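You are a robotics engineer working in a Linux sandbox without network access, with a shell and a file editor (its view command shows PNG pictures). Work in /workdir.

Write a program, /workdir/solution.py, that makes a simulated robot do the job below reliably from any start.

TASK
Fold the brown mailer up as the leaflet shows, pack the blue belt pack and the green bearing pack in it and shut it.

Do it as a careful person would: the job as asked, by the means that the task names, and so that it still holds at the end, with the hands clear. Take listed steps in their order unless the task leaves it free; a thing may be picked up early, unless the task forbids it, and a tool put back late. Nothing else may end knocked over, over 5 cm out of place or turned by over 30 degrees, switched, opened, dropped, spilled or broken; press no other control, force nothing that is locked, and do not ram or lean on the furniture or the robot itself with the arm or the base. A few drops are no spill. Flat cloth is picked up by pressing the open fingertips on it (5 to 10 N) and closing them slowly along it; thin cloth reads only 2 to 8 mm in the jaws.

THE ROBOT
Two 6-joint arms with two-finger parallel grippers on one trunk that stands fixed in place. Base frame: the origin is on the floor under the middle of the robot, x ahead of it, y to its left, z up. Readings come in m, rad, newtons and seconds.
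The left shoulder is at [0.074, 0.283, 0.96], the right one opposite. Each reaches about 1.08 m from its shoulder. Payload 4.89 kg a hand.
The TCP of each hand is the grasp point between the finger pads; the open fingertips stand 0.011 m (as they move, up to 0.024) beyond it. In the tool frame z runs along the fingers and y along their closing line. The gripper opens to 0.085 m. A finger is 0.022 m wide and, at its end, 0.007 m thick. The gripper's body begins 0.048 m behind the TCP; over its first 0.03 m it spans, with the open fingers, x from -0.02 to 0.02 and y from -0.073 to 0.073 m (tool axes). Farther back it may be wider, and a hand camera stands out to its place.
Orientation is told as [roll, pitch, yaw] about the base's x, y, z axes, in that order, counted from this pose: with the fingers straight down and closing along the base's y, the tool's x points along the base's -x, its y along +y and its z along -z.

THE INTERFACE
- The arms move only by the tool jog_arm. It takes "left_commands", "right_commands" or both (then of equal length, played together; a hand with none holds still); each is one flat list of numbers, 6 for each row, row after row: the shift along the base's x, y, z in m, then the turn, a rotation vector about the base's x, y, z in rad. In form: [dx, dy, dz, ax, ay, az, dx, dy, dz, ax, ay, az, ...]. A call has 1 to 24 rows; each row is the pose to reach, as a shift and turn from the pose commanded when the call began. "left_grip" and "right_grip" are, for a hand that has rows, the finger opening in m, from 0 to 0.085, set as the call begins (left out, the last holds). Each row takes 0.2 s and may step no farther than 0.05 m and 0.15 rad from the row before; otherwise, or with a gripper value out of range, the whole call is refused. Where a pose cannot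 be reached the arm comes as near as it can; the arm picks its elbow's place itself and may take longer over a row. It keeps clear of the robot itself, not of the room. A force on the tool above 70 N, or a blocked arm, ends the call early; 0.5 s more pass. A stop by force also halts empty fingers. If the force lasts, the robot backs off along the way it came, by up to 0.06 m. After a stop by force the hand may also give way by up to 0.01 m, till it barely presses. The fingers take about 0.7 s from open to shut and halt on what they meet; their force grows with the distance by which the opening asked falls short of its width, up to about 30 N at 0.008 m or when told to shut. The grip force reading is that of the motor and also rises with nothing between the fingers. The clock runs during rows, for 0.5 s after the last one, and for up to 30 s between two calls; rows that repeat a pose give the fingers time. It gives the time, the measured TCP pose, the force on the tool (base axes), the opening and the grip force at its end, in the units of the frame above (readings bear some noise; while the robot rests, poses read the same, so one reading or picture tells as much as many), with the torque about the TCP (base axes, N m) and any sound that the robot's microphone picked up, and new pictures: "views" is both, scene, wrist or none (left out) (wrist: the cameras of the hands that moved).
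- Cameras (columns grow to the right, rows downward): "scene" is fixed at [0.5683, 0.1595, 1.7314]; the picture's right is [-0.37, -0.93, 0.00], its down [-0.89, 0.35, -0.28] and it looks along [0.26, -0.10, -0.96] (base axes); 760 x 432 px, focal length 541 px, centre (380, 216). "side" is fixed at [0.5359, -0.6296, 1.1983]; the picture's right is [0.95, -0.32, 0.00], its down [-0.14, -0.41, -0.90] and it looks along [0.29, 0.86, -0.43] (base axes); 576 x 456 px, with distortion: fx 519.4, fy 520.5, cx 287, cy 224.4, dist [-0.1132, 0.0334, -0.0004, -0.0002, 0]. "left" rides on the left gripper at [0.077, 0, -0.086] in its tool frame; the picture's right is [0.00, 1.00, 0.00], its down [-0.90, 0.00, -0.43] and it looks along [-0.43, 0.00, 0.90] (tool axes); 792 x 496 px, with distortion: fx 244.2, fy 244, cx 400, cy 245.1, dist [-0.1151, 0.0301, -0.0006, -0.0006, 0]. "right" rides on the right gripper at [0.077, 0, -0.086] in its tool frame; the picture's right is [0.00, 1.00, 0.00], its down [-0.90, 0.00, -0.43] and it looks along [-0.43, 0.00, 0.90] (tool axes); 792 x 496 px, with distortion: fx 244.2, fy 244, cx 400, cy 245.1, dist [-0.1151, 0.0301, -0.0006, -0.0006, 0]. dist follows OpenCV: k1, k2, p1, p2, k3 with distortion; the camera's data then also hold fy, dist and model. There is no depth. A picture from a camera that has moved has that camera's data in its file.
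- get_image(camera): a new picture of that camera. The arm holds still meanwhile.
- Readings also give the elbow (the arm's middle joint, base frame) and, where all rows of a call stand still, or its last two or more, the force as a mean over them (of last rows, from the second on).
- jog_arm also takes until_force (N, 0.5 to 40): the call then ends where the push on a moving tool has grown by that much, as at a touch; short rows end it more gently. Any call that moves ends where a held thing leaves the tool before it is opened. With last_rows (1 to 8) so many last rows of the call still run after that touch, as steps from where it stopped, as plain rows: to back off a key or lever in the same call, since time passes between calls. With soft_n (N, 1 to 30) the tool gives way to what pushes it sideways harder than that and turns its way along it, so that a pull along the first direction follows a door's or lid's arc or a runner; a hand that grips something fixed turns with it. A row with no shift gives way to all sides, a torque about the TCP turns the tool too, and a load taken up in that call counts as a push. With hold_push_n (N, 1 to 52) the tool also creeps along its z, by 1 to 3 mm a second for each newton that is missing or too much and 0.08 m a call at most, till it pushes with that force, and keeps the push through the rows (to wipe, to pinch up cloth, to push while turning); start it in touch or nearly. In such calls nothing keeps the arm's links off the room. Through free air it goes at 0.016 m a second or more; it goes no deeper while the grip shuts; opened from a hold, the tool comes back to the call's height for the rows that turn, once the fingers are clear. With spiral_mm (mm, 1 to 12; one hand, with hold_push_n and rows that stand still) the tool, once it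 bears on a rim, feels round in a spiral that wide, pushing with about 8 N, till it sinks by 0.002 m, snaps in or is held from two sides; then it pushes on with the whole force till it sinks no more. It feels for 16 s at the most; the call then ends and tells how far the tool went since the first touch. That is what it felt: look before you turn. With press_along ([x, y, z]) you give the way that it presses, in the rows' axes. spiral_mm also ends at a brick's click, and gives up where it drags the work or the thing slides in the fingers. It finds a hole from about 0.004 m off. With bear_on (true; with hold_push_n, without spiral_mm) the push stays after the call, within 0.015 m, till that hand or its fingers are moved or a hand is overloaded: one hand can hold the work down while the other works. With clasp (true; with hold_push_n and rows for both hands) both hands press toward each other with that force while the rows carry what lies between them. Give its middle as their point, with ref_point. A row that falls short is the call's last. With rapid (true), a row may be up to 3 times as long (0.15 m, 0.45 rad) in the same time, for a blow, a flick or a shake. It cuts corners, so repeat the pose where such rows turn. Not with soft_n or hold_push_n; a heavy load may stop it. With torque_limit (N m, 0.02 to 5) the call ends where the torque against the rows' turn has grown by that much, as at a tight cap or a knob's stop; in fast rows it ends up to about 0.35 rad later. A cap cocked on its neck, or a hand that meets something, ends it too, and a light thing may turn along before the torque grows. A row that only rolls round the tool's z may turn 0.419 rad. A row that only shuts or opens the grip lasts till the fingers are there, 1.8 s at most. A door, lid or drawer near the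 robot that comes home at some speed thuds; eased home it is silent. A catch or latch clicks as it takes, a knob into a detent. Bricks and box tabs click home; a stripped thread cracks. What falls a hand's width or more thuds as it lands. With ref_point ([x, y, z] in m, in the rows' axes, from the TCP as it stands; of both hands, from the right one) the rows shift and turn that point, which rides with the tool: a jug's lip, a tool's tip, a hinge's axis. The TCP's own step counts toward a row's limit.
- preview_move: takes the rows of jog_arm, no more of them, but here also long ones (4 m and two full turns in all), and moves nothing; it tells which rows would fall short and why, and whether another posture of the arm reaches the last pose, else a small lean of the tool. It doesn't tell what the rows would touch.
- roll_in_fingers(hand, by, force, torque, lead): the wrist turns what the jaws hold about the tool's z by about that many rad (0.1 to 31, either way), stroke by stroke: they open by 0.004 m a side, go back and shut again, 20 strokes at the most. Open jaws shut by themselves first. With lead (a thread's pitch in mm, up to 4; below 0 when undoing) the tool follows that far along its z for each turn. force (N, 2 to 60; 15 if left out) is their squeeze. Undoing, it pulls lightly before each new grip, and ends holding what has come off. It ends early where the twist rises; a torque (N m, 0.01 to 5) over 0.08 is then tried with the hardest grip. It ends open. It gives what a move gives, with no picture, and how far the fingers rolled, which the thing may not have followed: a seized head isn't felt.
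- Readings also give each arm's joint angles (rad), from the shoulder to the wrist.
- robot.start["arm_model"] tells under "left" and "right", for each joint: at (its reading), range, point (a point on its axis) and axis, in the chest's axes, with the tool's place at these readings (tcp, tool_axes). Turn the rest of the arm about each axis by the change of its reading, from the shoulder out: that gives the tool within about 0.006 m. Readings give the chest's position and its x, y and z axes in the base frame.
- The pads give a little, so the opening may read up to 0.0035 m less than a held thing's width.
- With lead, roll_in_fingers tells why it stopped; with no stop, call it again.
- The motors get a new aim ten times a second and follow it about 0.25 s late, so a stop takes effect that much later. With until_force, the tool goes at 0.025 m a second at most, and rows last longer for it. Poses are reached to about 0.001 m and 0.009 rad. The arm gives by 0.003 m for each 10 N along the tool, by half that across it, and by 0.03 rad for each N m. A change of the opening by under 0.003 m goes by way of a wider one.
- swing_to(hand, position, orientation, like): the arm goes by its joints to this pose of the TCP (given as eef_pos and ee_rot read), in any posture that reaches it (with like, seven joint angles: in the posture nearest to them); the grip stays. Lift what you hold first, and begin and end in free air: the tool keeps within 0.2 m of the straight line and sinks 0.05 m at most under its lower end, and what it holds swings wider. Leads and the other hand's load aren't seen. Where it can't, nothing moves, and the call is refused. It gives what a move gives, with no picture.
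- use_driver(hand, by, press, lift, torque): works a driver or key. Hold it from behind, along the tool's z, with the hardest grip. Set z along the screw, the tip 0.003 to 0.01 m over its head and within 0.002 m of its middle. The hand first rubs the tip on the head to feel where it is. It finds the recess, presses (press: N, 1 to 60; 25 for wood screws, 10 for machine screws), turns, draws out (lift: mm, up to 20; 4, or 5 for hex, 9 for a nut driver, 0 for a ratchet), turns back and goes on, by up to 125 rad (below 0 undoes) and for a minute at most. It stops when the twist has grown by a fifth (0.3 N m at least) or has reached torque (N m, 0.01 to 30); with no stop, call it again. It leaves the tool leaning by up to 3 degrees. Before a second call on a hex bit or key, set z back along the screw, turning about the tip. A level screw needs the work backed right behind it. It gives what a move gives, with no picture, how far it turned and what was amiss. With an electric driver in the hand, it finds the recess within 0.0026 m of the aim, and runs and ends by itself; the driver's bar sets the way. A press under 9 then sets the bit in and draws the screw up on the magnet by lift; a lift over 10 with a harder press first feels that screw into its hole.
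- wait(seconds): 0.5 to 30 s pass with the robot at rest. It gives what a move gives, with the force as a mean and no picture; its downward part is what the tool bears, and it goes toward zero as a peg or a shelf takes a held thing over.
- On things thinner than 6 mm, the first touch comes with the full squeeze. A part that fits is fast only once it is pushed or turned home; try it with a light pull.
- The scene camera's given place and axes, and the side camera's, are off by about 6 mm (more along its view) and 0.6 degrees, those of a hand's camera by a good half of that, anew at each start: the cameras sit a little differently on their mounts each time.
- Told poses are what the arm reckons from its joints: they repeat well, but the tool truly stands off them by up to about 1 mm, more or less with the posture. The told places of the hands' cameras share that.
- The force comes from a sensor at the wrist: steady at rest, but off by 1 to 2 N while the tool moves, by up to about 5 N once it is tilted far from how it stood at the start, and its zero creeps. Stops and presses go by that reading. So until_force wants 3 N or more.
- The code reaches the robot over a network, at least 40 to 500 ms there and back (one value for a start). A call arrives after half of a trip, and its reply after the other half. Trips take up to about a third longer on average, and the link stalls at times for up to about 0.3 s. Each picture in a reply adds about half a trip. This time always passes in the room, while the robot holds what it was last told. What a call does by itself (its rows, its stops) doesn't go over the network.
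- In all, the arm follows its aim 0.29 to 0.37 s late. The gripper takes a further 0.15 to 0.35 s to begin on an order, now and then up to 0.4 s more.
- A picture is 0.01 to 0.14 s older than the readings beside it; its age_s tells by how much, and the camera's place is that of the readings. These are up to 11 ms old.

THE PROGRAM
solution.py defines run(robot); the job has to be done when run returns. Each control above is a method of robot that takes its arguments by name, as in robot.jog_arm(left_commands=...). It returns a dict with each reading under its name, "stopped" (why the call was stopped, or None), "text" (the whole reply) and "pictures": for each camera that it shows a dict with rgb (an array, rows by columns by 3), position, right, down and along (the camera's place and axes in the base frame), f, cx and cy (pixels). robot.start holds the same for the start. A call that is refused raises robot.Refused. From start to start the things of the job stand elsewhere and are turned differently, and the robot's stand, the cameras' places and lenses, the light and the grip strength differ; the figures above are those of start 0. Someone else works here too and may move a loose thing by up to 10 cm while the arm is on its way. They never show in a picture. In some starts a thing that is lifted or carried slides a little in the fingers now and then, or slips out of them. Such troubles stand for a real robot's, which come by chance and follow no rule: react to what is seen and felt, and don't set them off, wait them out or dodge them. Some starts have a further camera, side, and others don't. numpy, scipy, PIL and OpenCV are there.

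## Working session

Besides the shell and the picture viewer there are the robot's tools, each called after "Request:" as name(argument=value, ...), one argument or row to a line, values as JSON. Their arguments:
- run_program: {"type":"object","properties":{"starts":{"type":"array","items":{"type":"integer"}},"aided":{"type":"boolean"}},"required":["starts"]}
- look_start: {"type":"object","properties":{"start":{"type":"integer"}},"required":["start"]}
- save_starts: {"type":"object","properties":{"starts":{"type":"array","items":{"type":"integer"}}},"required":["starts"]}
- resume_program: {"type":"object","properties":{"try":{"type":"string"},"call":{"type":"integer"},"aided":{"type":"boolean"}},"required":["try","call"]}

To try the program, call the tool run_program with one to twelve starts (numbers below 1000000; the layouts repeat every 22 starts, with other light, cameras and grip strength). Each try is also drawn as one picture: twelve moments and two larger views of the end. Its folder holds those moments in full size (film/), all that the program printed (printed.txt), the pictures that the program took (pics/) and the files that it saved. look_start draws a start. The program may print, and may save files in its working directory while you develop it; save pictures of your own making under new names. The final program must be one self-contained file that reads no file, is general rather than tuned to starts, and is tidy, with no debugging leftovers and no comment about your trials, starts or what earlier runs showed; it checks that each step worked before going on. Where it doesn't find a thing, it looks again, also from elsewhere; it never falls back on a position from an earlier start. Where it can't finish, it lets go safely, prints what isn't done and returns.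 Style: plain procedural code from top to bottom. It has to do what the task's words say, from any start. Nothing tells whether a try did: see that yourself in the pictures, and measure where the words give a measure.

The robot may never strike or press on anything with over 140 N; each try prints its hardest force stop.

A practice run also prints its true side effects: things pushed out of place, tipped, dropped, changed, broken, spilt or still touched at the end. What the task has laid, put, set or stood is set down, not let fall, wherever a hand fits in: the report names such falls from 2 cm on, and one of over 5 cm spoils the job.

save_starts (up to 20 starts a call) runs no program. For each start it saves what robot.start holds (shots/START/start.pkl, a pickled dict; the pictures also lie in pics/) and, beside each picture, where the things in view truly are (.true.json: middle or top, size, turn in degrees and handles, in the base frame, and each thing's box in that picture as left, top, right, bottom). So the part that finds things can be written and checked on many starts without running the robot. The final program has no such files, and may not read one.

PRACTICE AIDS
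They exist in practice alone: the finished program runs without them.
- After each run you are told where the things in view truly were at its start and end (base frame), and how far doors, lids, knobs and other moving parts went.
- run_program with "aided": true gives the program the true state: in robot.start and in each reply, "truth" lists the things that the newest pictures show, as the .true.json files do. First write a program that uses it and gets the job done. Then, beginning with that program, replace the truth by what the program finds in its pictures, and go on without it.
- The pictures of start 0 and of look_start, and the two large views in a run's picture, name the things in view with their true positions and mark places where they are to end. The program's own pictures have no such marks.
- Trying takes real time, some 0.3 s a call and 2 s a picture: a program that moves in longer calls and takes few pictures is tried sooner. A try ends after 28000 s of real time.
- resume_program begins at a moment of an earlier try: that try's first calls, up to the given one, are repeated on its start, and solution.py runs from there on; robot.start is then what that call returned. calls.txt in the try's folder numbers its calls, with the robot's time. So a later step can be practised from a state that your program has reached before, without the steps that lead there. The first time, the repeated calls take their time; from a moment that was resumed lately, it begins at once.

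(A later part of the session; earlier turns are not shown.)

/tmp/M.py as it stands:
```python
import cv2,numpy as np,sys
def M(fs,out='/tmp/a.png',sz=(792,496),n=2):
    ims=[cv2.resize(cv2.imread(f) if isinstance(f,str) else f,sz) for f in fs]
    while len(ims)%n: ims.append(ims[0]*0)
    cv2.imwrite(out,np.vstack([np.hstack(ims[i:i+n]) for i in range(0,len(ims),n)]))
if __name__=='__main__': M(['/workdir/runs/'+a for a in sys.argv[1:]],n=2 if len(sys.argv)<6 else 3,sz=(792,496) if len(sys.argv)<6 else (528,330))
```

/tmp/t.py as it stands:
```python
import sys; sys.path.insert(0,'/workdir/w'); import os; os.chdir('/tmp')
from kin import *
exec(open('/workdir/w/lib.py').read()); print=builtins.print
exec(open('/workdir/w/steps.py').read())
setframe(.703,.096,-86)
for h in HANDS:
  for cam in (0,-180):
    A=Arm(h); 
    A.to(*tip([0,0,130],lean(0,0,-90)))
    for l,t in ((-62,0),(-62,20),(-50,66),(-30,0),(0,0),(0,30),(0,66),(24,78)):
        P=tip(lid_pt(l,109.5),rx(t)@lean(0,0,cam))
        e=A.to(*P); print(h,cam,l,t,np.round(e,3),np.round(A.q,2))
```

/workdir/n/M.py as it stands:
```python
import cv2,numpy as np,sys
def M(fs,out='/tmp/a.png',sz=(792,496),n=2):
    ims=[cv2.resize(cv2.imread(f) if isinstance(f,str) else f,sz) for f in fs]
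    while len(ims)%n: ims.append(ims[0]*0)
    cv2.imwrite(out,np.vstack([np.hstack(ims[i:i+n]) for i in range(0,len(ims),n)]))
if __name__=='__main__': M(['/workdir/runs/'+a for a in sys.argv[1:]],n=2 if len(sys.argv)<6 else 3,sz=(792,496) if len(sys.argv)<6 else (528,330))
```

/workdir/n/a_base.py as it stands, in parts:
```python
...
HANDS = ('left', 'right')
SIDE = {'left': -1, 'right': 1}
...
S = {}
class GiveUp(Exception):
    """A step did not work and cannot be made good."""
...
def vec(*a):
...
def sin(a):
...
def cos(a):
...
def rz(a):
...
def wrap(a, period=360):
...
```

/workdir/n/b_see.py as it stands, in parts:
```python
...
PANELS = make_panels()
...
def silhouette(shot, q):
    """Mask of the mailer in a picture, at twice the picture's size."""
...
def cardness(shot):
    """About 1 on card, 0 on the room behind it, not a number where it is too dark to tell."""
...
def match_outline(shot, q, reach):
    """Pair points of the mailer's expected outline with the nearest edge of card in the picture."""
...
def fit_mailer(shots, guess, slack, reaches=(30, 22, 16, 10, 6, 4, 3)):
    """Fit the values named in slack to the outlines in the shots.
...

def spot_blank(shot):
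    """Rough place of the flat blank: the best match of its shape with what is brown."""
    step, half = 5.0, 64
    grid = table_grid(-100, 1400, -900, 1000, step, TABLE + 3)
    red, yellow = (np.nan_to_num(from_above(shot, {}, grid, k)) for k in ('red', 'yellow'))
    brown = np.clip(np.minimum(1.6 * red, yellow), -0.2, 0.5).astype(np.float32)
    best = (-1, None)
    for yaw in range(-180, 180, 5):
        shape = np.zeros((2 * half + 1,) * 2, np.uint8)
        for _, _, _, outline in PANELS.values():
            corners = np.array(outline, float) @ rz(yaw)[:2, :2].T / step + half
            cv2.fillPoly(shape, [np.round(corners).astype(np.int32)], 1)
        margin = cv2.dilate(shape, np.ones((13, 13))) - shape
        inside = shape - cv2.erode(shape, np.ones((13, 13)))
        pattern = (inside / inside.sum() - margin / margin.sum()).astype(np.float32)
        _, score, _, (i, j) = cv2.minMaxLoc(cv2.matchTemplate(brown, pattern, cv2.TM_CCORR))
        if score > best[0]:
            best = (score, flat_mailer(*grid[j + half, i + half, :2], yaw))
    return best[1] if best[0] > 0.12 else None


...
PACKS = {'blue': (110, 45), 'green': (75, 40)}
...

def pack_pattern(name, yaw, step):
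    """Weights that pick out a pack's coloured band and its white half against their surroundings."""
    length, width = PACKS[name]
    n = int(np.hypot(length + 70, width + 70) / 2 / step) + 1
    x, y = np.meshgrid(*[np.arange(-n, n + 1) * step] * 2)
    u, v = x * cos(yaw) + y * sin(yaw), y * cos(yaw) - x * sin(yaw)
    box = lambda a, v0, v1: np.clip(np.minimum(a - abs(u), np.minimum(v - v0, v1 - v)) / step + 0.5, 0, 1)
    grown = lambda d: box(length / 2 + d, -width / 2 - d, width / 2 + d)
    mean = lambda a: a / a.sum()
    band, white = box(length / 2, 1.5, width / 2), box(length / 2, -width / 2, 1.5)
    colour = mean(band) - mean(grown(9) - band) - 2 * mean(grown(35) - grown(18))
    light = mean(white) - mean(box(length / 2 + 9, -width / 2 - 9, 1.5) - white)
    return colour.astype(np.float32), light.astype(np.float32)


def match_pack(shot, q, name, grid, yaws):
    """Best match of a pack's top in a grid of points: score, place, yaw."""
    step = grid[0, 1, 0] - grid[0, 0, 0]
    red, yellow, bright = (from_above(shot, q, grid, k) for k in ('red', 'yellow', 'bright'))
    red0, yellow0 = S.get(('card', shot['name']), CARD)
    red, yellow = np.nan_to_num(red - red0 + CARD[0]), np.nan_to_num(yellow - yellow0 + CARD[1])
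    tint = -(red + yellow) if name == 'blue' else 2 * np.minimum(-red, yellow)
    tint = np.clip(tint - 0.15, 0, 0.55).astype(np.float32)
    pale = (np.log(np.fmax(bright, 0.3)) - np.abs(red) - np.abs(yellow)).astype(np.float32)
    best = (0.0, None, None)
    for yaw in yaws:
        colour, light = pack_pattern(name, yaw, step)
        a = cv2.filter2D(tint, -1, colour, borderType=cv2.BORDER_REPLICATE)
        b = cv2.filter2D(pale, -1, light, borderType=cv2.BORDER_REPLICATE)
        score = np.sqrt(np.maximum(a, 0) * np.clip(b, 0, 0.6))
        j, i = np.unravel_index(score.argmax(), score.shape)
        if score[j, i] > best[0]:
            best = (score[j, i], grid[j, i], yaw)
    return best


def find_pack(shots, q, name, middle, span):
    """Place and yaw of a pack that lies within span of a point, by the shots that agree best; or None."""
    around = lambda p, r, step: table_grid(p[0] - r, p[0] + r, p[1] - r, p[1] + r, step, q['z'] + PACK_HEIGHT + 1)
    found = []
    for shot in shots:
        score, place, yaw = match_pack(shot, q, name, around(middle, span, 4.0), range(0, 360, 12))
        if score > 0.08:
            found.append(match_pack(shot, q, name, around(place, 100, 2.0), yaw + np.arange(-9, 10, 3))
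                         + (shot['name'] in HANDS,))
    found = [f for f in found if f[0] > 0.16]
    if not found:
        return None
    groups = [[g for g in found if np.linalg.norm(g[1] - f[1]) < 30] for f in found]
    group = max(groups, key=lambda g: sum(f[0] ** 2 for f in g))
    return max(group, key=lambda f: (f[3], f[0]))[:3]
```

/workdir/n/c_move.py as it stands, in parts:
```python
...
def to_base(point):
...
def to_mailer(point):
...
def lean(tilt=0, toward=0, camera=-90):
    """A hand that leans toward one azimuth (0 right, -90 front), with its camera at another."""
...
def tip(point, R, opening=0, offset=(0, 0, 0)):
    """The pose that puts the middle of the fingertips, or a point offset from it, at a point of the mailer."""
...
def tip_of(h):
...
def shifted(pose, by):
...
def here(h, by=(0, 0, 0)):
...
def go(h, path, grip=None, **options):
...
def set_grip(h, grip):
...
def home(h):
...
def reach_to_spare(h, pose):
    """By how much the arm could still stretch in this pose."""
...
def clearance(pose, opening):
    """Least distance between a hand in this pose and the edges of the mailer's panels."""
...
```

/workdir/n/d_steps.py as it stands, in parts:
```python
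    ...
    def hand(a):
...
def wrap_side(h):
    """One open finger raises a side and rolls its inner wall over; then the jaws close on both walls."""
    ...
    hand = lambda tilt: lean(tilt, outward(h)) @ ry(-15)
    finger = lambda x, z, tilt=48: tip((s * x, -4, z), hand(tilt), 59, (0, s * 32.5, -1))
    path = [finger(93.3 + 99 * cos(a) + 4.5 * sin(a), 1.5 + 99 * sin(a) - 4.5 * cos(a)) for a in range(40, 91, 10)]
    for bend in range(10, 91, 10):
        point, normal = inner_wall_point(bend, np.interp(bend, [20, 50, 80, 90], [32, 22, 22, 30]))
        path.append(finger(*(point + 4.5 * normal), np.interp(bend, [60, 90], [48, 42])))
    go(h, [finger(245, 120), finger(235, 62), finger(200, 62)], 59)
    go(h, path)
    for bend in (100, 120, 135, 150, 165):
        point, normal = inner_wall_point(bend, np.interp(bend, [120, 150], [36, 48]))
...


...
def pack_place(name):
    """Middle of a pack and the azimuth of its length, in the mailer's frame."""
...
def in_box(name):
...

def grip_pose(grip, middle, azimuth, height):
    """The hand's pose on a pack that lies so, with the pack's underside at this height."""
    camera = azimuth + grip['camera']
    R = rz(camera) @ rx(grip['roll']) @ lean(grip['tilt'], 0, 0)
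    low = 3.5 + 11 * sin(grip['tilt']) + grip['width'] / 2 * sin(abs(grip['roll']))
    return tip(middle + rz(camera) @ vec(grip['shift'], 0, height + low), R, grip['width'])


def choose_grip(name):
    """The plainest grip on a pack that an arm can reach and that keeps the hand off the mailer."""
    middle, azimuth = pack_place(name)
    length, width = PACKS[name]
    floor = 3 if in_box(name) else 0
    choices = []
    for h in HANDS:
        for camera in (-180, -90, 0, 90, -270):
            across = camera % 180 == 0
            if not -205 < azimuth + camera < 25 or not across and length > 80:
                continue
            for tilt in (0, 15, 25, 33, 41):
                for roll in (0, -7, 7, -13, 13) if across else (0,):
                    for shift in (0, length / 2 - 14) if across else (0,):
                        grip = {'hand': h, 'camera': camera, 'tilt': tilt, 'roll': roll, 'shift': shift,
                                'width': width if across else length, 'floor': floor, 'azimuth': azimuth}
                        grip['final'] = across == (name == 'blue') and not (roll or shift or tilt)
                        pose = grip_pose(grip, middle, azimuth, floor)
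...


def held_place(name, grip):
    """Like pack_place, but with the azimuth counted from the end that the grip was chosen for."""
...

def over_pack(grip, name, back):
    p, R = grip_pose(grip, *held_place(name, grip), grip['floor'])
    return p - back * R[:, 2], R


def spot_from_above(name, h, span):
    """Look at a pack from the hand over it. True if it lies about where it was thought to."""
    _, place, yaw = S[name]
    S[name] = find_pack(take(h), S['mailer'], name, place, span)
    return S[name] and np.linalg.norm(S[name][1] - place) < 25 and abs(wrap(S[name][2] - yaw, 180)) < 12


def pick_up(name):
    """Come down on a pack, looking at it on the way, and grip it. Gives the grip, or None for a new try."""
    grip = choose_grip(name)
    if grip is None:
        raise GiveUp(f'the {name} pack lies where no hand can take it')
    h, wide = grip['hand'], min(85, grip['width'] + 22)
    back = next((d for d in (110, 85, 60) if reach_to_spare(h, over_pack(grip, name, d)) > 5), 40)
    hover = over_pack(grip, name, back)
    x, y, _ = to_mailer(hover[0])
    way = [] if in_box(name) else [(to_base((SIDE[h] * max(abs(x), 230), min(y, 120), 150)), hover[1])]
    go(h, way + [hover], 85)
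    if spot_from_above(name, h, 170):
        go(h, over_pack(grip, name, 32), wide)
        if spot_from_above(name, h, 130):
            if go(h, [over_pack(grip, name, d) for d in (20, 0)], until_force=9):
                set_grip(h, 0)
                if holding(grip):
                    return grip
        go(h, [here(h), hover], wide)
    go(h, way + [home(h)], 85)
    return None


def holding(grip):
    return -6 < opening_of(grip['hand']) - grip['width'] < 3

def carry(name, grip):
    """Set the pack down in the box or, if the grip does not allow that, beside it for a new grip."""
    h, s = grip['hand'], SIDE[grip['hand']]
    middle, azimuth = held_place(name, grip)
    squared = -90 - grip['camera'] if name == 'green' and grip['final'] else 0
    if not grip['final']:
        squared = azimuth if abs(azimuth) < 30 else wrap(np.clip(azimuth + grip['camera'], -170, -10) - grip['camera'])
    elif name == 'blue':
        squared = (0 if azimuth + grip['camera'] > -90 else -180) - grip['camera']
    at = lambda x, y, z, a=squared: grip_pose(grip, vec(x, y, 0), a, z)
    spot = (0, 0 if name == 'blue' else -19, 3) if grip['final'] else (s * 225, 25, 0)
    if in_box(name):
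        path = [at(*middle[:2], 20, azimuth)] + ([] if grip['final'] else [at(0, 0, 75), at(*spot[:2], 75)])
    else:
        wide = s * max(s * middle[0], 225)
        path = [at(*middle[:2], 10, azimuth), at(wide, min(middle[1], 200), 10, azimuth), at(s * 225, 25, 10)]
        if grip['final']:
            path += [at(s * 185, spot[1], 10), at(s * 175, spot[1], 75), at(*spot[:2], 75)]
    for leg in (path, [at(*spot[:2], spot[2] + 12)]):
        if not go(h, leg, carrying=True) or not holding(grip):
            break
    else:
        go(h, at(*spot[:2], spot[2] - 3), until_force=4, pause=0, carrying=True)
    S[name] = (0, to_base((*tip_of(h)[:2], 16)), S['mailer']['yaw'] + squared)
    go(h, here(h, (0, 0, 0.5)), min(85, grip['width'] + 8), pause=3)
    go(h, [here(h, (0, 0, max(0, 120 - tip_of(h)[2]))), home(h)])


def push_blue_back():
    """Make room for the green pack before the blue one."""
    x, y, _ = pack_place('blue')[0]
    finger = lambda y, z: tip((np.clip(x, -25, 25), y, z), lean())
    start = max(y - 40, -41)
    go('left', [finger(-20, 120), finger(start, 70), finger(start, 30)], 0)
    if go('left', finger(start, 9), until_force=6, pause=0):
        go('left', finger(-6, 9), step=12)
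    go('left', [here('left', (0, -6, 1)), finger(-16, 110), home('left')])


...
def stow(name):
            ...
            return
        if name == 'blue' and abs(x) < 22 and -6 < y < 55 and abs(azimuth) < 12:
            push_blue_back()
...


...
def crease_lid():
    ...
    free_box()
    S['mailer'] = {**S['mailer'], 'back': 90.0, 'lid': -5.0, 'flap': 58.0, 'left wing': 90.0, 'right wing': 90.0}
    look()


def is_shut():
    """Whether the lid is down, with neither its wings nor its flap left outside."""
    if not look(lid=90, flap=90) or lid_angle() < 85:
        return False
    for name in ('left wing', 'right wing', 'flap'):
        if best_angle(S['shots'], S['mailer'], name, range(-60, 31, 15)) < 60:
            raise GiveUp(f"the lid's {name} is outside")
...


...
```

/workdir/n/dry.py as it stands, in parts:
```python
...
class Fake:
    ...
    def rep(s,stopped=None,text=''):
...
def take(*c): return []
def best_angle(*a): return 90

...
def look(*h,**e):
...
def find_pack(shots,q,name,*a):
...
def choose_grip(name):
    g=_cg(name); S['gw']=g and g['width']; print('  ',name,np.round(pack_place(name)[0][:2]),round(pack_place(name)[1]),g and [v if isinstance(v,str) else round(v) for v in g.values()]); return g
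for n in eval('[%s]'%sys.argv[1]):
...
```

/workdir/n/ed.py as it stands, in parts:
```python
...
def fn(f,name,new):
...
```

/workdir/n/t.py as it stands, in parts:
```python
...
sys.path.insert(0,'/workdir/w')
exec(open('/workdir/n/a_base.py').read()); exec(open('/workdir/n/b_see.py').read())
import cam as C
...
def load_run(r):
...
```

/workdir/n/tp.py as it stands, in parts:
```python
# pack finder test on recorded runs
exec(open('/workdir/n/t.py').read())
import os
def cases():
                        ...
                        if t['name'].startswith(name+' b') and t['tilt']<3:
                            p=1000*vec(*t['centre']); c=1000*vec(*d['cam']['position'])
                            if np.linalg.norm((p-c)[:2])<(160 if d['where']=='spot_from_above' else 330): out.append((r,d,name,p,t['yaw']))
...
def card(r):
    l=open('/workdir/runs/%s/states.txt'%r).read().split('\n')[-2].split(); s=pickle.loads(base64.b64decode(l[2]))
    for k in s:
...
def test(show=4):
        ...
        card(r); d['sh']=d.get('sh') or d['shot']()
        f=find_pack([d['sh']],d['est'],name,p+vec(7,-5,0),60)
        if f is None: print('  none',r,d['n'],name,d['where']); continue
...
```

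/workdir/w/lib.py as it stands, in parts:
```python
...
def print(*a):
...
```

```bash
cd /workdir && sed -i 's/p+vec(7,-5,0),60)/p+vec(7,-5,0),130)/' n/tp.py && cat > /tmp/q.py <<'E'
__name__='x'
exec(open('/workdir/n/tp.py').read())
test()
print('---- variant')
src=open('/workdir/n/b_see.py').read()
a=src.index('def pack_pattern'); b=src.index('def find_pack')
import re
s=src[a:b].replace("score = np.sqrt(np.maximum(a, 0) * np.clip(b, 0, 0.6))","score = np.sqrt(np.maximum(a, 0) * np.clip(b, 0, 0.6)) if step > 3 else np.sqrt(np.maximum(a, 0) * np.clip(0.4*b+0.25, 0, 0.6))")
exec(s); test()
E
time python3 /tmp/q.py
```

```text
216
   041_start0 192 green seek_pack [ 5.06  0.65 -1.    0.32]
   041_start11 163 blue seek_pack [58.94  0.76  1.    0.2 ]
   041_start3 162 blue seek_pack [46.99 -1.46  0.    0.25]
   041_start3 163 green seek_pack [-41.45  -3.4    4.     0.24]
   041_start3 168 green seek_pack [-41.45  -3.4    4.     0.24]
   041_start3 182 green seek_pack [-41.45  -3.4    4.     0.24]
   041_start3 190 green seek_pack [-41.45  -3.4    4.     0.24]
   041_start3 192 green seek_pack [-41.45  -3.4    4.     0.24]
  none 042_start18 189 blue spot_from_above
  none 042_start18 191 blue spot_from_above
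   042_start19 186 green spot_from_above [-5.82  0.31 -1.    0.42]
   042_start2 200 green seek_pack [-4.08 -1.17  1.    0.44]
   042_start21 204 green spot_from_above [15.56  0.   -3.    0.26]
   042_start21 211 green spot_from_above [16.97 -1.41 -6.    0.26]
   042_start21 218 green spot_from_above [16.97 -1.41 -6.    0.26]
   042_start21 225 green spot_from_above [14.14 -1.41 -3.    0.26]
   042_start21 232 green spot_from_above [12.73  0.   -3.    0.27]
   042_start21 239 green spot_from_above [18.38  0.   -3.    0.25]
   042_start21 246 green spot_from_above [18.38  0.   -3.    0.25]
   042_start21 253 green spot_from_above [15.56  0.   -3.    0.26]
   042_start21 260 green spot_from_above [16.97 -1.41 -6.    0.25]
  none 042_start4 166 green seek_pack
  none 042_start4 174 green seek_pack
   042_start6 179 green spot_from_above [ 3.99  1.45 -1.    0.46]
   042_start8 175 green spot_from_above [ 0.61 -5.8  -1.    0.43]
   042_start8 190 green spot_from_above [ 1.45 -3.99 -1.    0.43]
   042_start8 201 green seek_pack [ 3.05 -2.95  1.    0.45]
rms [9.   1.56 1.48 0.37] min score 0.19864434003829956
---- variant
   041_start0 163 green seek_pack [ 5.06  0.65 -4.    0.27]
   041_start0 177 green seek_pack [ 5.06  0.65 -4.    0.27]
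   041_start0 185 green seek_pack [ 5.06  0.65 -4.    0.27]
   041_start0 187 green seek_pack [ 5.06  0.65 -4.    0.27]
   041_start0 192 green seek_pack [ 5.06  0.65 -1.    0.3 ]
   041_start11 163 blue seek_pack [60.88  0.28  1.    0.18]
   041_start3 162 blue seek_pack [46.99 -1.46  0.    0.24]
   041_start3 163 green seek_pack [-39.29  -1.58  -2.     0.25]
   041_start3 168 green seek_pack [-39.29  -1.58  -2.     0.25]
   041_start3 182 green seek_pack [-37.29  -1.76   1.     0.25]
   041_start3 190 green seek_pack [-39.29  -1.58  -2.     0.25]
   041_start3 192 green seek_pack [-39.29  -1.58  -2.     0.25]
  none 042_start18 189 blue spot_from_above
  none 042_start18 191 blue spot_from_above
   042_start19 186 green spot_from_above [-4.16 -0.81 -1.    0.39]
   042_start2 170 blue seek_pack [4.08 1.17 1.   0.4 ]
   042_start2 185 blue seek_pack [4.08 1.17 1.   0.4 ]
  none 042_start4 166 green seek_pack
  none 042_start4 174 green seek_pack
   042_start7 172 blue seek_pack [-3.1   2.89 -1.    0.36]
   042_start7 187 blue seek_pack [-3.1   2.89 -1.    0.35]
   042_start8 175 green spot_from_above [ 0.61 -5.8  -1.    0.41]
   042_start8 190 green spot_from_above [ 1.45 -3.99 -1.    0.41]
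   042_start8 201 green seek_pack [ 3.05 -2.95  1.    0.45]
rms [8.17 1.5  1.18 0.37] min score 0.18333150446414948
real	0m47.564s
user	0m45.891s
sys	0m1.776s
```

```bash
cd /workdir && cat > /tmp/q.py <<'E'
__name__='x'
exec(open('/workdir/n/tp.py').read())
CS=[c for c in CS if not(c[0].startswith('041') and c[1]['where']=='seek_pack' and np.linalg.norm((c[3]-1000*vec(*c[1]['cam']['position']))[:2])>260)]
src=open('/workdir/n/b_see.py').read()
a=src.index('def pack_pattern'); b=src.index('def find_pack')
for v in (1,2):
    print('---- variant',v)
    s=src[a:b].replace("score = np.sqrt(np.maximum(a, 0) * np.clip(b, 0, 0.6))","score = np.sqrt(np.maximum(a, 0) * np.clip(b, 0, 0.6)) if step > 3 else np.sqrt(np.maximum(a, 0) * np.clip(0.4*b+0.25, 0, 0.6))")
    s=s.replace("    best = (0.0, None, None)","    tint = cv2.morphologyEx(tint, cv2.MORPH_CLOSE, np.ones((3,3)))\n    best = (0.0, None, None)")
    if v==2: s=s.replace("    best = (0.0, None, None)","    pale = cv2.morphologyEx(np.nan_to_num(pale), cv2.MORPH_CLOSE, np.ones((3,3)))\n    best = (0.0, None, None)")
    exec(s); test(3.3)
E
time python3 /tmp/q.py
```

```text
216
---- variant 1
   041_start0 163 green seek_pack [ 5.06  0.65 -4.    0.28]
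   041_start0 177 green seek_pack [ 5.06  0.65 -4.    0.28]
   041_start0 185 green seek_pack [ 5.06  0.65 -4.    0.28]
   041_start0 187 green seek_pack [ 5.06  0.65 -4.    0.28]
   041_start0 192 green seek_pack [ 5.06  0.65 -1.    0.31]
   041_start11 163 blue seek_pack [60.88  0.28  1.    0.19]
   041_start3 162 blue seek_pack [46.99 -1.46  0.    0.25]
  none 042_start18 189 blue spot_from_above
  none 042_start18 191 blue spot_from_above
   042_start19 186 green spot_from_above [-4.16 -0.81 -1.    0.42]
   042_start2 170 blue seek_pack [4.08 1.17 1.   0.43]
   042_start2 185 blue seek_pack [4.08 1.17 1.   0.42]
  none 042_start4 166 green seek_pack
  none 042_start4 174 green seek_pack
   042_start7 172 blue seek_pack [-3.1   2.89 -1.    0.38]
   042_start7 187 blue seek_pack [-3.1   2.89 -1.    0.37]
   042_start8 175 green spot_from_above [ 0.61 -5.8  -1.    0.43]
   042_start8 190 green spot_from_above [ 1.45 -3.99 -1.    0.44]
   042_start8 201 green seek_pack [ 3.05 -2.95  1.    0.46]
rms [5.67 1.49 1.15 0.4 ] min score 0.18960049748420715
---- variant 2
   041_start0 163 green seek_pack [ 12.86  26.17 -16.     0.25]
   041_start0 177 green seek_pack [ 14.85  26.03 -19.     0.24]
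   041_start0 185 green seek_pack [ 12.86  26.17 -16.     0.25]
   041_start0 187 green seek_pack [ 12.86  26.17 -16.     0.25]
   041_start0 192 green seek_pack [ 5.06  0.65 -1.    0.3 ]
   041_start11 163 blue seek_pack [60.88  0.28  1.    0.19]
   041_start3 162 blue seek_pack [46.99 -1.46  0.    0.24]
  none 042_start18 189 blue spot_from_above
  none 042_start18 191 blue spot_from_above
   042_start19 186 green spot_from_above [-4.16 -0.81 -1.    0.42]
   042_start2 170 blue seek_pack [4.08 1.17 1.   0.43]
   042_start2 185 blue seek_pack [4.08 1.17 1.   0.42]
   042_start2 200 blue seek_pack [4.08 1.17 1.   0.37]
  none 042_start4 166 green seek_pack
  none 042_start4 174 green seek_pack
   042_start7 172 blue seek_pack [-3.1   2.89 -1.    0.37]
   042_start7 187 blue seek_pack [-3.1   2.89 -1.    0.35]
   042_start8 175 green spot_from_above [ 0.61 -5.8  -1.    0.41]
   042_start8 190 green spot_from_above [ 1.45 -3.99 -1.    0.42]
   042_start8 201 green seek_pack [ 3.05 -2.95  1.    0.46]
rms [5.96 3.96 2.56 0.39] min score 0.18966396152973175
real	1m2.734s
user	0m49.268s
sys	0m1.749s
```

```bash
cd /workdir && cat > /tmp/q.py <<'E'
exec(open('/workdir/n/t.py').read())
import base64
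def card(r):
    l=open('/workdir/runs/%s/states.txt'%r).read().split('\n')[-2].split(); s=pickle.loads(base64.b64decode(l[2]))
    for k in s:
        if isinstance(k,tuple): S[k]=s[k]
def seen_at(shots,q,name,angles):
    index=list(PANELS).index(name); best=(0,0)
    for angle in angles:
        fit=fit_mailer(shots,{**q,name:angle},{name:20},(16,10,6,3))[0]
        ms=[match_outline(shot,fit,2) for shot in shots]
        best=max(best,(sum(int((m['panel']==index).sum()) for m in ms if m),round(fit[name]))) if fit[name]<60 else best
    return best
for r in sorted(glob.glob('runs/04[12]_*')):
    r=r.split('/')[1]; D=load_run(r); card(r)
    ds=[i for i,d in enumerate(D) if d['where'] in('is_shut','shut') and d.get('fit')]
    if not ds: continue
    i=ds[-1]; shots=[D[i-1]['shot'](),D[i]['shot']()]; q=D[i]['fit']; t=time.time()
    print(r,[round(D[i]['q'][k]) for k in('lid','left wing','right wing','flap')],[seen_at(shots,q,n,range(-60,31,30)) for n in('left wing','right wing','flap')],round(time.time()-t,1))
E
python3 /tmp/q.py
```

```text
(no output)
```

```bash
cd /workdir && sed -i "s/if d\['where'\] in('is_shut','shut') and d.get('fit')/if d.get('fit') and d['fit']['lid']>70/" /tmp/q.py && python3 /tmp/q.py
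```

```text
042_start2 [91, 91, 89, 88] [(3, -1), (15, 24), (6, -51)] 1.2
```

```bash
cd /workdir && python3 - <<'E'
s=open('/tmp/q.py').read()
s=s.replace("ds=[i for i,d in enumerate(D) if d.get('fit') and d['fit']['lid']>70]","ds=[len(D)-1] if D[-1]['q']['lid']>70 and D[-1]['where'] in('look','is_shut') else []")
s=s.replace("q=D[i]['fit'];","q={**D[i]['est'],'lid':90.,'flap':90.}; q=fit_mailer(shots,q,{'x':6,'y':6,'yaw':3,'lid':6})[0];")
s=s.replace("    if not ds: continue","    if not ds: print(r,D[-1]['where']); continue")
open('/tmp/q.py','w').write(s)
E
python3 /tmp/q.py
```

```text
041_start0 [91, 93, -39, 88] [(9, -28), (19, -33), (13, -73)] 1.1
041_start11 [91, 96, 95, 88] [(2, 5), (10, 21), (3, 9)] 1.2
041_start3 [91, 92, 91, 88] [(6, -22), (10, -15), (1, -76)] 1.1
041_start8 let_go
042_start1 let_go
042_start15 let_go
042_start16 let_go
042_start18 [91, 89, 92, 88] [(6, 4), (7, 3), (0, 30)] 1.4
042_start19 [91, 90, 92, 88] [(2, 1), (6, -3), (1, -31)] 1.4
042_start2 let_go
042_start21 let_go
042_start4 [91, 91, 90, 88] [(6, -3), (7, 3), (1, -78)] 1.2
042_start5 [91, 90, 90, 88] [(2, -2), (7, 15), (1, -28)] 1.3
042_start6 [91, 92, 91, 88] [(7, 3), (9, -9), (4, -61)] 1.2
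042_start7 [91, 89, 91, 88] [(7, 3), (8, -6), (4, -68)] 1.3
042_start8 [91, 90, 90, 88] [(6, 4), (6, 2), (3, -79)] 1.4
```

```bash
cd /workdir && ls runs/041_start0/d2* | tail -2; python3 n/M.py $(cd runs; ls 041_start0/d2*.png | tail -2) $(cd runs; ls 042_start5/d2*.png | tail -2)
```

```text
runs/041_start0/d282_left.png
runs/041_start0/d283_right.png
```

View /tmp/a.png

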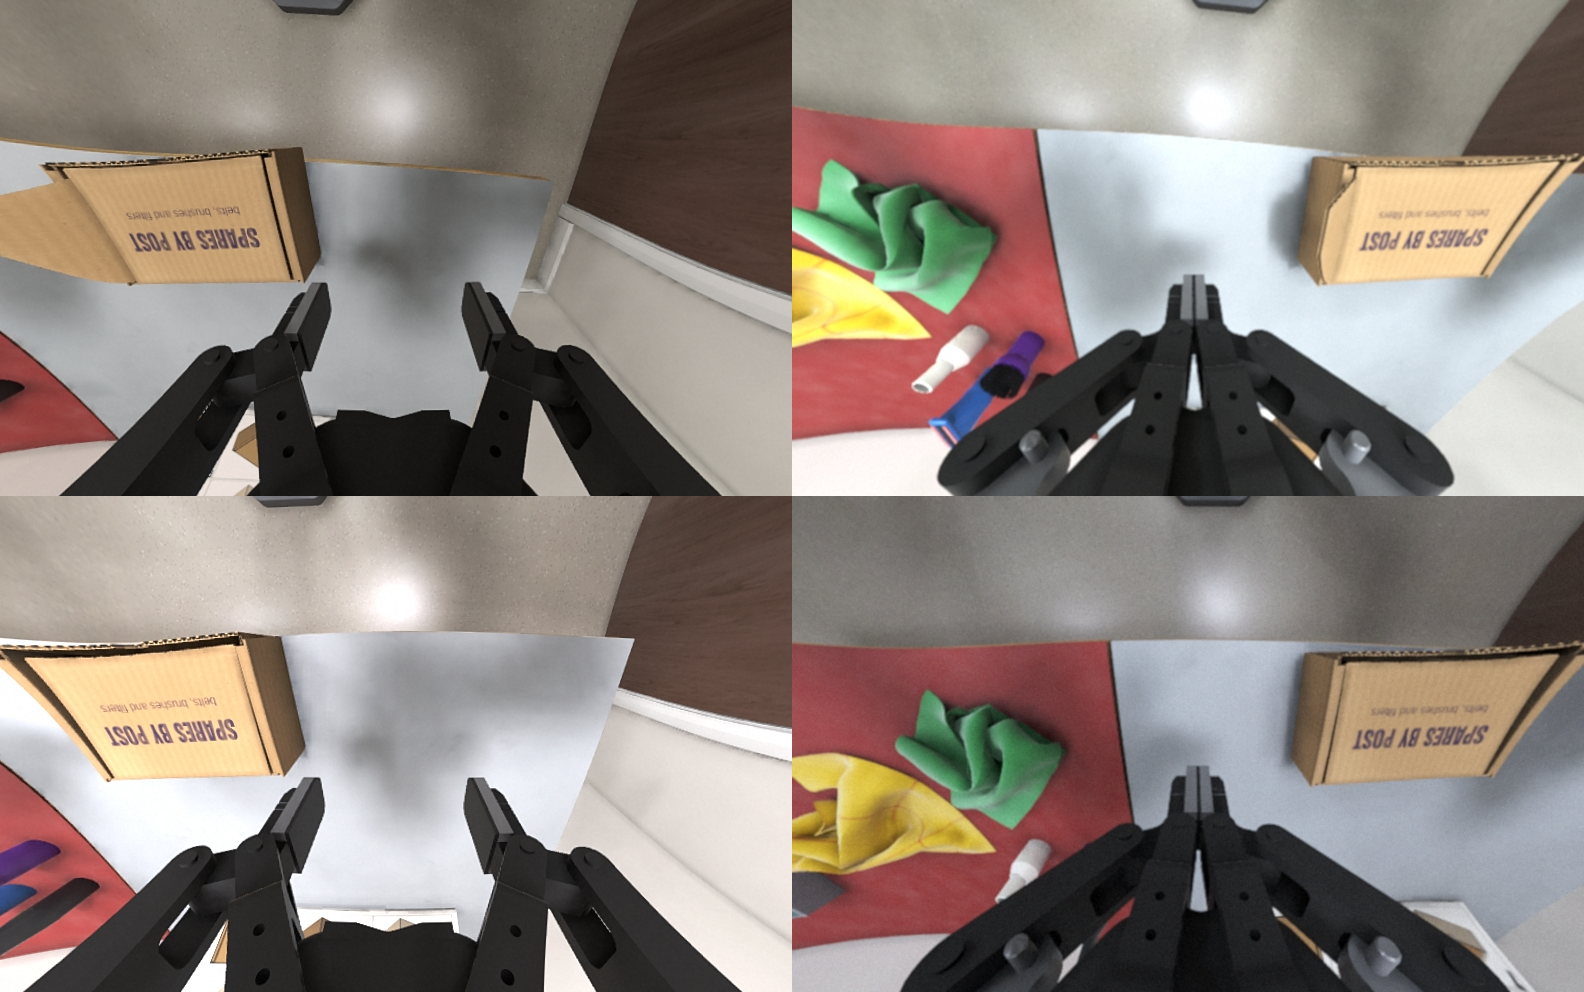

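```bash
cd /workdir && cat > /tmp/q.py <<'E'
exec(open('/workdir/n/t.py').read())
import base64
def card(r):
    l=open('/workdir/runs/%s/states.txt'%r).read().split('\n')[-2].split(); s=pickle.loads(base64.b64decode(l[2]))
    for k in s:
        if isinstance(k,tuple): S[k]=s[k]
def standing_out(shots, q, name, angle):
    grown = lambda mask, n: cv2.dilate(mask, np.ones((n, n))) > 0
    inside, around = [], []
    for shot in shots:
        rest, whole = (silhouette(shot, {**q, name: a})[::2, ::2] for a in (q[name], angle))
        beyond = ~grown(rest, 7) & np.isfinite(cardness(shot))
        inside += list(cardness(shot)[beyond & (whole > 0)])
        around += list(cardness(shot)[beyond & grown(whole, 21) & (whole == 0)])
    return (round(float(np.mean(inside) - np.mean(around)),2) if min(len(inside), len(around)) > 200 else 0),angle
for r in sorted(glob.glob('runs/04[12]_*')):
    r=r.split('/')[1]; D=load_run(r); card(r)
    if D[-1]['q']['lid']<70: continue
    i=len(D)-1; shots=[D[i-1]['shot'](),D[i]['shot']()]; q={**D[i]['est'],'lid':90.,'flap':90.}; q=fit_mailer(shots,q,{'x':6,'y':6,'yaw':3,'lid':6})[0]; t=time.time()
    print(r,[round(D[i]['q'][k]) for k in('lid','left wing','right wing','flap')],[max(standing_out(shots,q,n,a) for a in range(-60,31,15)) for n in('left wing','right wing','flap')],round(time.time()-t,1))
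E
python3 /tmp/q.py
```

```text
041_start0 [91, 93, -39, 88] [(-0.21, 30), (0.85, -30), (0.16, -30)] 0.9
041_start11 [91, 96, 95, 88] [(-0.07, 30), (-0.07, 30), (0.19, -15)] 0.9
041_start3 [91, 92, 91, 88] [(-0.11, 30), (-0.1, 15), (0.24, 15)] 0.9
042_start18 [91, 89, 92, 88] [(-0.07, 30), (-0.07, 30), (0.23, 0)] 0.8
042_start19 [91, 90, 92, 88] [(-0.11, 30), (-0.11, 30), (0.23, -45)] 0.8
042_start2 [91, 91, 89, 88] [(0.43, -15), (-0.15, 0), (0.09, -45)] 1.0
042_start4 [91, 91, 90, 88] [(-0.09, 30), (-0.08, 15), (0.18, -15)] 0.7
042_start5 [91, 90, 90, 88] [(-0.1, 30), (-0.1, 30), (0.21, -45)] 0.9
042_start6 [91, 92, 91, 88] [(-0.07, 15), (-0.11, 0), (0.25, 15)] 0.9
042_start7 [91, 89, 91, 88] [(-0.04, 30), (-0.04, 30), (0.22, -15)] 0.9
042_start8 [91, 90, 90, 88] [(-0.12, 15), (-0.12, 15), (0.24, -60)] 0.9
```

```bash
cd /workdir && cat n/ed.py && python3 - <<'E'
exec(open('/workdir/n/ed.py').read())
rep('b_see.py',"score = np.sqrt(np.maximum(a, 0) * np.clip(b, 0, 0.6))","score = np.sqrt(np.maximum(a, 0) * np.clip(b if step > 3 else 0.4 * b + 0.25, 0, 0.6))")
fn('b_see.py','best_angle','''def stands_out(shots, q, name):
    """Whether a panel that should be folded in is seen beyond the rest of the mailer, nearly flat."""
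    grown = lambda mask, n: cv2.dilate(mask, np.ones((n, n))) > 0
    for angle in range(-60, 31, 15):
        inside, around = [], []
        for shot in shots:
            rest, whole = (silhouette(shot, {**q, name: a})[::2, ::2] for a in (q[name], angle))
            beyond = ~grown(rest, 7) & np.isfinite(cardness(shot))
            inside += list(cardness(shot)[beyond & (whole > 0)])
            around += list(cardness(shot)[beyond & grown(whole, 21) & (whole == 0)])
        if min(len(inside), len(around)) > 200 and np.mean(inside) - np.mean(around) > 0.62:
            return True
    return False
''')
rep('d_steps.py',"if best_angle(S['shots'], S['mailer'], name, range(-60, 31, 15)) < 60:","if stands_out(S['shots'], S['mailer'], name):")
rep('dry.py',"def best_angle(*a): return 90","def stands_out(*a): return False")
rep('d_steps.py','''    finger = lambda x, z, tilt=48: tip((s * x, -4, z), hand(tilt), 59, (0, s * 32.5, -1))
    path = [finger(93.3 + 99 * cos(a) + 4.5 * sin(a), 1.5 + 99 * sin(a) - 4.5 * cos(a)) for a in range(40, 91, 10)]
''','''    finger = lambda x, z, tilt=48, opening=59: tip((s * x, -4, z), hand(tilt), opening, (0, s * (opening / 2 + 3), -1))
    arc = lambda a: (93.3 + 99 * cos(a) + 4.5 * sin(a), 1.5 + 99 * sin(a) - 4.5 * cos(a))
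    go(h, [finger(*p, 48, 30) for p in ((245, 120), (232, 42), (205, 42), arc(30), arc(45))], 30, pause=0)
    path = [finger(*arc(a)) for a in range(50, 91, 10)]
''')
rep('d_steps.py','''    go(h, [finger(245, 120), finger(235, 62), finger(200, 62)], 59)
    go(h, path)
''','''    go(h, path, 59)
''')
fn('d_steps.py','grip_pose','''def grip_pose(grip, middle, azimuth, height):
    """The hand's pose on a pack that lies so, with the pack's underside at this height."""
    camera = azimuth + grip['camera']
    point = middle + rz(camera) @ vec(grip['shift'], 0, height + grip['low'] + 11 * sin(grip['tilt']))
    return tip(point, lean(grip['tilt'], camera, camera), grip['width'])


def grips_on(name, h, camera, tilt):
    """The ways to use one lean of a hand on a pack, each with its cost.

    A 'stow' grip suits the box, after a 'shift' the pack is gripped anew, and a 'pull' only draws it from behind.
    The blue pack is stowed by its upper half, or the hand's knuckles would wedge between the long walls.
    """
    across = camera % 180 == 0
    depth, width = PACKS[name] if across else PACKS[name][::-1]
    grip = {'hand': h, 'camera': camera, 'tilt': tilt, 'use': 'shift', 'shift': 0, 'low': 3.5, 'width': width,
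            'open': min(85, width + (12 if in_box(name) else 22)), 'azimuth': pack_place(name)[1]}
    apart = min(width - 16, 50)
    grips = [(120 + tilt, {**grip, 'use': 'pull', 'shift': -depth / 2 - 19 - tilt / 4, 'width': apart, 'open': apart})]
    if width < 80 and tilt < 45:
        grips += [(30 + tilt, grip), (38 + tilt, {**grip, 'shift': depth / 2 - 14})]
    if across == (name == 'blue') and not tilt:
        grips.append((0, {**grip, 'use': 'stow', 'low': 8 if across else 3.5}))
    return grips
''')
fn('d_steps.py','choose_grip','''def choose_grip(name):
    """The plainest grip on a pack that an arm can reach and that keeps the hand off the mailer."""
    middle, azimuth = pack_place(name)
    choices = []
    for h in HANDS:
        detour = 100 * (SIDE[h] * middle[0] < -60) - SIDE[h] * middle[0] / 99
        for camera in range(-270, 91, 90):
            for tilt in (0, 15, 25, 33, 41, 50) if -205 < azimuth + camera < 25 else ():
                choices += [(cost + detour, grip) for cost, grip in grips_on(name, h, camera, tilt)]
    for _, grip in sorted(choices, key=lambda c: c[0]):
        poses = [over_pack(grip, name, 0)] + ([pulled(grip, name)] if grip['use'] == 'pull' else [])
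        if all(reach_to_spare(grip['hand'], pose) > 15 and clearance(pose, grip['open']) > 3 for pose in poses):
            return grip
    if in_box(name):
        return min(choices, key=lambda c: c[0])[1]
    raise GiveUp(f'the {name} pack lies where no hand can take it')
''')
fn('d_steps.py','over_pack','''def over_pack(grip, name, back):
    p, R = grip_pose(grip, *held_place(name, grip), 3 * in_box(name))
    return p - back * R[:, 2], R


def pulled(grip, name):
    """Where the hand is when it has drawn the pack nearer."""
    way = held_place(name, grip)[1] + grip['camera']
    return shifted(over_pack(grip, name, 0), (85 * cos(way), 85 * sin(way), 0))
''')
fn('d_steps.py','pick_up','''def pick_up(name):
    """Come down on a pack, looking at it on the way, and grip it. Gives the grip, or None for a new try."""
    grip = choose_grip(name)
    h = grip['hand']
    back = next((d for d in (110, 85, 60) if reach_to_spare(h, over_pack(grip, name, d)) > 5), 40)
    hover = over_pack(grip, name, back)
    x, y, _ = to_mailer(hover[0])
    way = [] if in_box(name) else [(to_base((SIDE[h] * max(abs(x), 230), min(y, 120), 150)), hover[1])]
    go(h, way + [hover], 85)
    if spot_from_above(name, grip, 170):
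        go(h, over_pack(grip, name, 32 + 30 * in_box(name)), grip['open'])
        if spot_from_above(name, grip, 130) and go(h, [over_pack(grip, name, d) for d in (20, 0)], until_force=9):
            if grip['use'] == 'pull':
                go(h, pulled(grip, name), step=15)
                go(h, here(h, (0, 0, 45)), pause=0)
                S[name] = find_pack(take(h), S['mailer'], name, S[name][1], 170)
            else:
                set_grip(h, 0)
                if holding(grip):
                    return grip
        go(h, [here(h), here(h), here(h, (0, 0, 70))], grip['open'], pause=0)
    go(h, way + [home(h)])
    return None
''')
fn('d_steps.py','spot_from_above','''def spot_from_above(name, grip, span):
    """Look at a pack from the hand over it. True if it lies about where it was thought to, and within reach."""
    _, place, yaw = S[name]
    S[name] = find_pack(take(grip['hand']), S['mailer'], name, place, span)
    return (S[name] and np.linalg.norm(S[name][1] - place) < 25 and abs(wrap(S[name][2] - yaw, 180)) < 12
            and reach_to_spare(grip['hand'], over_pack(grip, name, 0)) > 6)
''')
fn('d_steps.py','carry','''def carry(name, grip):
    """Set the pack down in the box or, if the grip does not allow that, beside it for a new grip."""
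    h, s, stowing = grip['hand'], SIDE[grip['hand']], grip['use'] == 'stow'
    middle, azimuth = held_place(name, grip)
    camera = azimuth + grip['camera']
    if stowing:
        camera = -90 if name == 'green' else 0 if camera > -90 else -180
    else:
        camera = np.clip(camera, -170, -10)
    at = lambda x, y, z, a=camera - grip['camera']: grip_pose(grip, vec(x, y, 0), a, z)
    x, y, z = (s * 225, 25, -3) if not stowing else (0, -1.5, 4.5) if name == 'blue' else (0, -20, 0)
    if in_box(name):
        path = [at(*middle[:2], 22, azimuth)] + ([] if stowing else [at(0, 0, 75), at(x, y, 75)])
    else:
        wide = s * max(s * middle[0], 225)
        path = [at(*middle[:2], 10, azimuth), at(wide, min(middle[1], 200), 10, azimuth), at(s * 225, 25, 10)]
        if stowing:
            path += [at(s * 185, y, 10), at(s * 175, y, 75), at(x, y, 75)]
    if go(h, path + [at(x, y, 22 if stowing else 10)], carrying=True) and holding(grip):
        go(h, at(x, y, z), until_force=4, pause=0, carrying=True)
        if name == 'green' and stowing and tip_of(h)[2] > 16:
            go(h, [at(x, y, 22), at(x, y - 7, 22), at(x, y - 7, z)], until_force=4, pause=0, carrying=True)
    S[name] = (0, to_base((*tip_of(h)[:2], 16)), S['mailer']['yaw'] + camera - grip['camera'])
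    go(h, here(h, (0, 0, 0.5)), grip['width'] + (5 if name == 'blue' else 8), pause=3)
    go(h, [here(h, (0, 0, max(0, 120 - tip_of(h)[2]))), home(h)])
''')
fn('d_steps.py','push_blue_back','''def push_blue_back():
    """With two fingers, which also set it straight, push the blue pack back to make room for the green one."""
    (x, y, _), azimuth = pack_place('blue')
    fingers = lambda y, z: tip((np.clip(x, -20, 20), y, z), lean(), 36)
    start = max(y - 40 - 30 * abs(sin(azimuth)), -41)
    go('left', [fingers(-20, 120), fingers(start, 70), fingers(start, 28)], 36)
    if go('left', fingers(start, 9), until_force=6, pause=0):
        go('left', fingers(-6, 9), step=12)
    go('left', [here('left', (0, -4, 1)), fingers(-16, 110), home('left')])
''')
rep('d_steps.py',"if name == 'blue' and abs(x) < 22 and -6 < y < 55 and abs(azimuth) < 12:","if name == 'blue' and abs(x) < 22 and 25 * abs(sin(azimuth)) - 7 < y < 55 and abs(azimuth) < 25:")
rep('d_steps.py','''    S['mailer'] = {**S['mailer'], 'back': 90.0, 'lid': -5.0, 'flap': 58.0, 'left wing': 90.0, 'right wing': 90.0}
    look()
''','''    S['mailer'] = {**S['mailer'], 'back': 90.0, 'lid': -5.0, 'flap': 58.0, 'left wing': 90.0, 'right wing': 90.0}
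    look()
    if any(stands_out(S['shots'], S['mailer'], h + ' wing') for h in HANDS):
        raise GiveUp('a wing of the lid would not fold')
''')
E
cat > /tmp/q.py <<'E'
exec(open('/workdir/n/t.py').read())
import base64
def card(r):
    l=open('/workdir/runs/%s/states.txt'%r).read().split('\n')[-2].split(); s=pickle.loads(base64.b64decode(l[2]))
    for k in s:
        if isinstance(k,tuple): S[k]=s[k]
src=open('n/b_see.py').read(); a=src.index('def stands_out'); b=src.index('def spot_blank')
exec(src[a:b].replace("> 200 and np.mean(inside) - np.mean(around) > 0.62:\n            return True","> 200: best=max(best,round(float(np.mean(inside) - np.mean(around)),2))").replace("    for angle in","    best=-1\n    for angle in").replace("return False","return best"))
for r in sorted(glob.glob('runs/04[12]_*')):
    r=r.split('/')[1]; D=load_run(r); card(r)
    ds=[i for i,d in enumerate(D) if d.get('fit') and d['fit']['flap']>40 and d['fit']['lid']<40]
    if not ds: continue
    i=ds[0]; shots=[D[i-1]['shot'](),D[i]['shot']()]; q=D[i]['fit']
    print(r,[round(q[k]) for k in('lid','left wing','right wing','flap')],[stands_out(shots,q,n) for n in('left wing','right wing')])
E
python3 /tmp/q.py; sed -i "s/S\['gw'\]=g and g\['width'\]/S['gw']=g['width']/" n/dry.py; time python3 n/dry.py 0,1,2,3,4,5,6,7,8,10,11 2>&1 | grep -v "^$" | head -120
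```

```text
def rep(f,a,b):
    s=open('/workdir/n/'+f).read(); assert s.count(a)==1,(f,a,s.count(a)); open('/workdir/n/'+f,'w').write(s.replace(a,b))
def fn(f,name,new):
    import re
    s=open('/workdir/n/'+f).read(); m=re.search(r'^def %s\(.*?(?=^\n\n(?:def |# ---|[A-Z_]+ =)|\Z)'%name,s,re.S|re.M); assert m,name
    open('/workdir/n/'+f,'w').write(s[:m.start()]+new.strip('\n')+'\n'+s[m.end():])
041_start0 [-2, 90, 90, 62] [-0.18, 0.85]
041_start11 [-3, 90, 91, 63] [-0.03, -0.03]
041_start3 [-1, 90, 91, 62] [-0.08, -0.09]
042_start18 [-1, 91, 94, 60] [-0.02, -0.02]
042_start19 [-3, 92, 91, 62] [-0.08, -0.09]
042_start2 [-2, 90, 91, 60] [-0.2, -0.21]
042_start4 [-3, 90, 91, 60] [-0.03, -0.04]
042_start5 [-3, 90, 91, 60] [-0.03, -0.03]
042_start6 [-2, 90, 91, 60] [-0.15, -0.15]
042_start7 [-1, 90, 91, 59] [-0.01, -0.01]
042_start8 [-3, 90, 91, 61] [-0.1, -0.1]
START 0
   blue [-282.   76.] 10 ['left', -180, 0, 'stow', 0, 8, 45, 67, 10]
   green [282. 102.] -86 ['right', -90, 0, 'stow', 0, 4, 75, 85, -86]
The mailer is folded, packed and shut.
  t 431 calls 178
     raise_back_wall r beam=0.00
     raise_front_wall r arm=0.01 beam=0.00
     fold_ear r arm=0.01
     fold_ear l arm=0.01
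START 1
   blue [-229.  278.] 7 ['left', -180, 0, 'stow', 0, 8, 45, 67, 7]
   green [229. 151.] -68 ['right', -90, 0, 'stow', 0, 4, 75, 85, -68]
The mailer is folded, packed and shut.
  t 429 calls 177
     raise_back_wall r beam=0.00
     raise_front_wall r arm=0.01 beam=0.00
     fold_ear r arm=0.01
     fold_ear l arm=0.01
START 2
   blue [-250.  249.] 60 ['left', -180, 0, 'stow', 0, 8, 45, 67, 60]
   green [250. 276.] 63 ['right', -180, 15, 'shift', 0, 4, 40, 62, 63]
   green [225.  25.] 63 ['right', -90, 0, 'stow', 0, 4, 75, 85, 63]
The mailer is folded, packed and shut.
  t 445 calls 185
     raise_back_wall r beam=0.00
     raise_front_wall r arm=0.01 beam=0.01
     fold_ear r arm=0.01
     fold_ear l arm=0.01
     lift_side l beam=0.03
START 3
   blue [-258.  158.] 3 ['left', -180, 0, 'stow', 0, 8, 45, 67, 3]
   green [258. 180.] 5 ['right', -90, 0, 'stow', 0, 4, 75, 85, 5]
The mailer is folded, packed and shut.
  t 426 calls 177
     raise_back_wall r beam=0.00
     raise_front_wall r arm=0.01 beam=0.00
     fold_ear r arm=0.01
     fold_ear l arm=0.01
START 4
   blue [-226.   78.] -54 ['left', 0, 0, 'stow', 0, 8, 45, 67, -54]
   green [305. 163.] -51 ['right', -90, 0, 'stow', 0, 4, 75, 85, -51]
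The mailer is folded, packed and shut.
  t 429 calls 177
     raise_back_wall r beam=0.00
     raise_front_wall r arm=0.01 beam=0.00
     fold_ear r arm=0.01
     fold_ear l arm=0.01
START 5
   blue [-234.  294.] -31 ['left', 0, 0, 'shift', 41, 4, 45, 67, -31]
   blue [-190.    4.] -31 ['left', 0, 0, 'stow', 0, 8, 45, 67, -31]
   green [213. 217.] -14 ['right', -90, 0, 'shift', 6, 4, 75, 85, -14]
   green [224.  19.] -14 ['right', -90, 0, 'stow', 0, 4, 75, 85, -14]
The mailer is folded, packed and shut.
  t 461 calls 193
     raise_back_wall r beam=0.00
     raise_front_wall r arm=0.01 beam=0.01
     fold_ear r arm=0.01
     fold_ear l arm=0.01
     lift_side l beam=0.03
START 6
   blue [-229.  257.] 61 ['left', -180, 0, 'stow', 0, 8, 45, 67, 61]
   green [230. 263.] 25 ['right', -90, 15, 'shift', 0, 4, 75, 85, 25]
   green [225.  25.] 25 ['right', -90, 0, 'stow', 0, 4, 75, 85, 25]
The mailer is folded, packed and shut.
  t 447 calls 185
     raise_back_wall r beam=0.00
     raise_front_wall r arm=0.01 beam=0.00
     fold_ear r arm=0.01
     fold_ear l arm=0.01
START 7
   blue [-262.  255.] 49 ['left', -180, 0, 'stow', 0, 8, 45, 67, 49]
   green [262. 236.] -87 ['right', -90, 0, 'stow', 0, 4, 75, 85, -87]
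The mailer is folded, packed and shut.
  t 430 calls 178
     raise_back_wall r beam=0.00
     raise_front_wall r arm=0.01 beam=0.00
     fold_ear r arm=0.01
     fold_ear l arm=0.01
START 8
   blue [-236.  165.] -25 ['left', 0, 0, 'stow', 0, 8, 45, 67, -25]
   green [146. 298.] 25 ['right', -90, 25, 'shift', 6, 4, 75, 85, 25]
   green [228.  20.] 25 ['right', -90, 0, 'stow', 0, 4, 75, 85, 25]
The mailer is folded, packed and shut.
  t 443 calls 185
     raise_back_wall r beam=0.00
     raise_front_wall r arm=0.01 beam=0.00
     fold_ear r arm=0.01
     fold_ear l arm=0.01
START 10
   blue [-265.  206.] 78 ['left', -180, 0, 'stow', 0, 8, 45, 67, 78]
   green [272. 297.] 21 ['right', -90, 15, 'shift', 0, 4, 75, 85, 21]
   green [225.  25.] 21 ['right', -90, 0, 'stow', 0, 4, 75, 85, 21]
The mailer is folded, packed and shut.
  t 442 calls 185
     raise_back_wall r beam=0.00
     raise_front_wall r arm=0.01 beam=0.00
     fold_ear r arm=0.01
     fold_ear l arm=0.01
START 11
   blue [-257.  166.] 14 ['left', -180, 0, 'stow', 0, 8, 45, 67, 14]
   green [257. 239.] -27 ['right', 0, 0, 'shift', 24, 4, 40, 62, -27]
   green [246.  14.] -27 ['right', -90, 0, 'stow', 0, 4, 75, 85, -27]
The mailer is folded, packed and shut.
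  t 443 calls 185
     raise_back_wall r beam=0.00
     raise_front_wall r arm=0.01 beam=0.00
     fold_ear r arm=0.01
     fold_ear l arm=0.01
real	0m48.838s
user	0m45.447s
sys	0m0.183s
```

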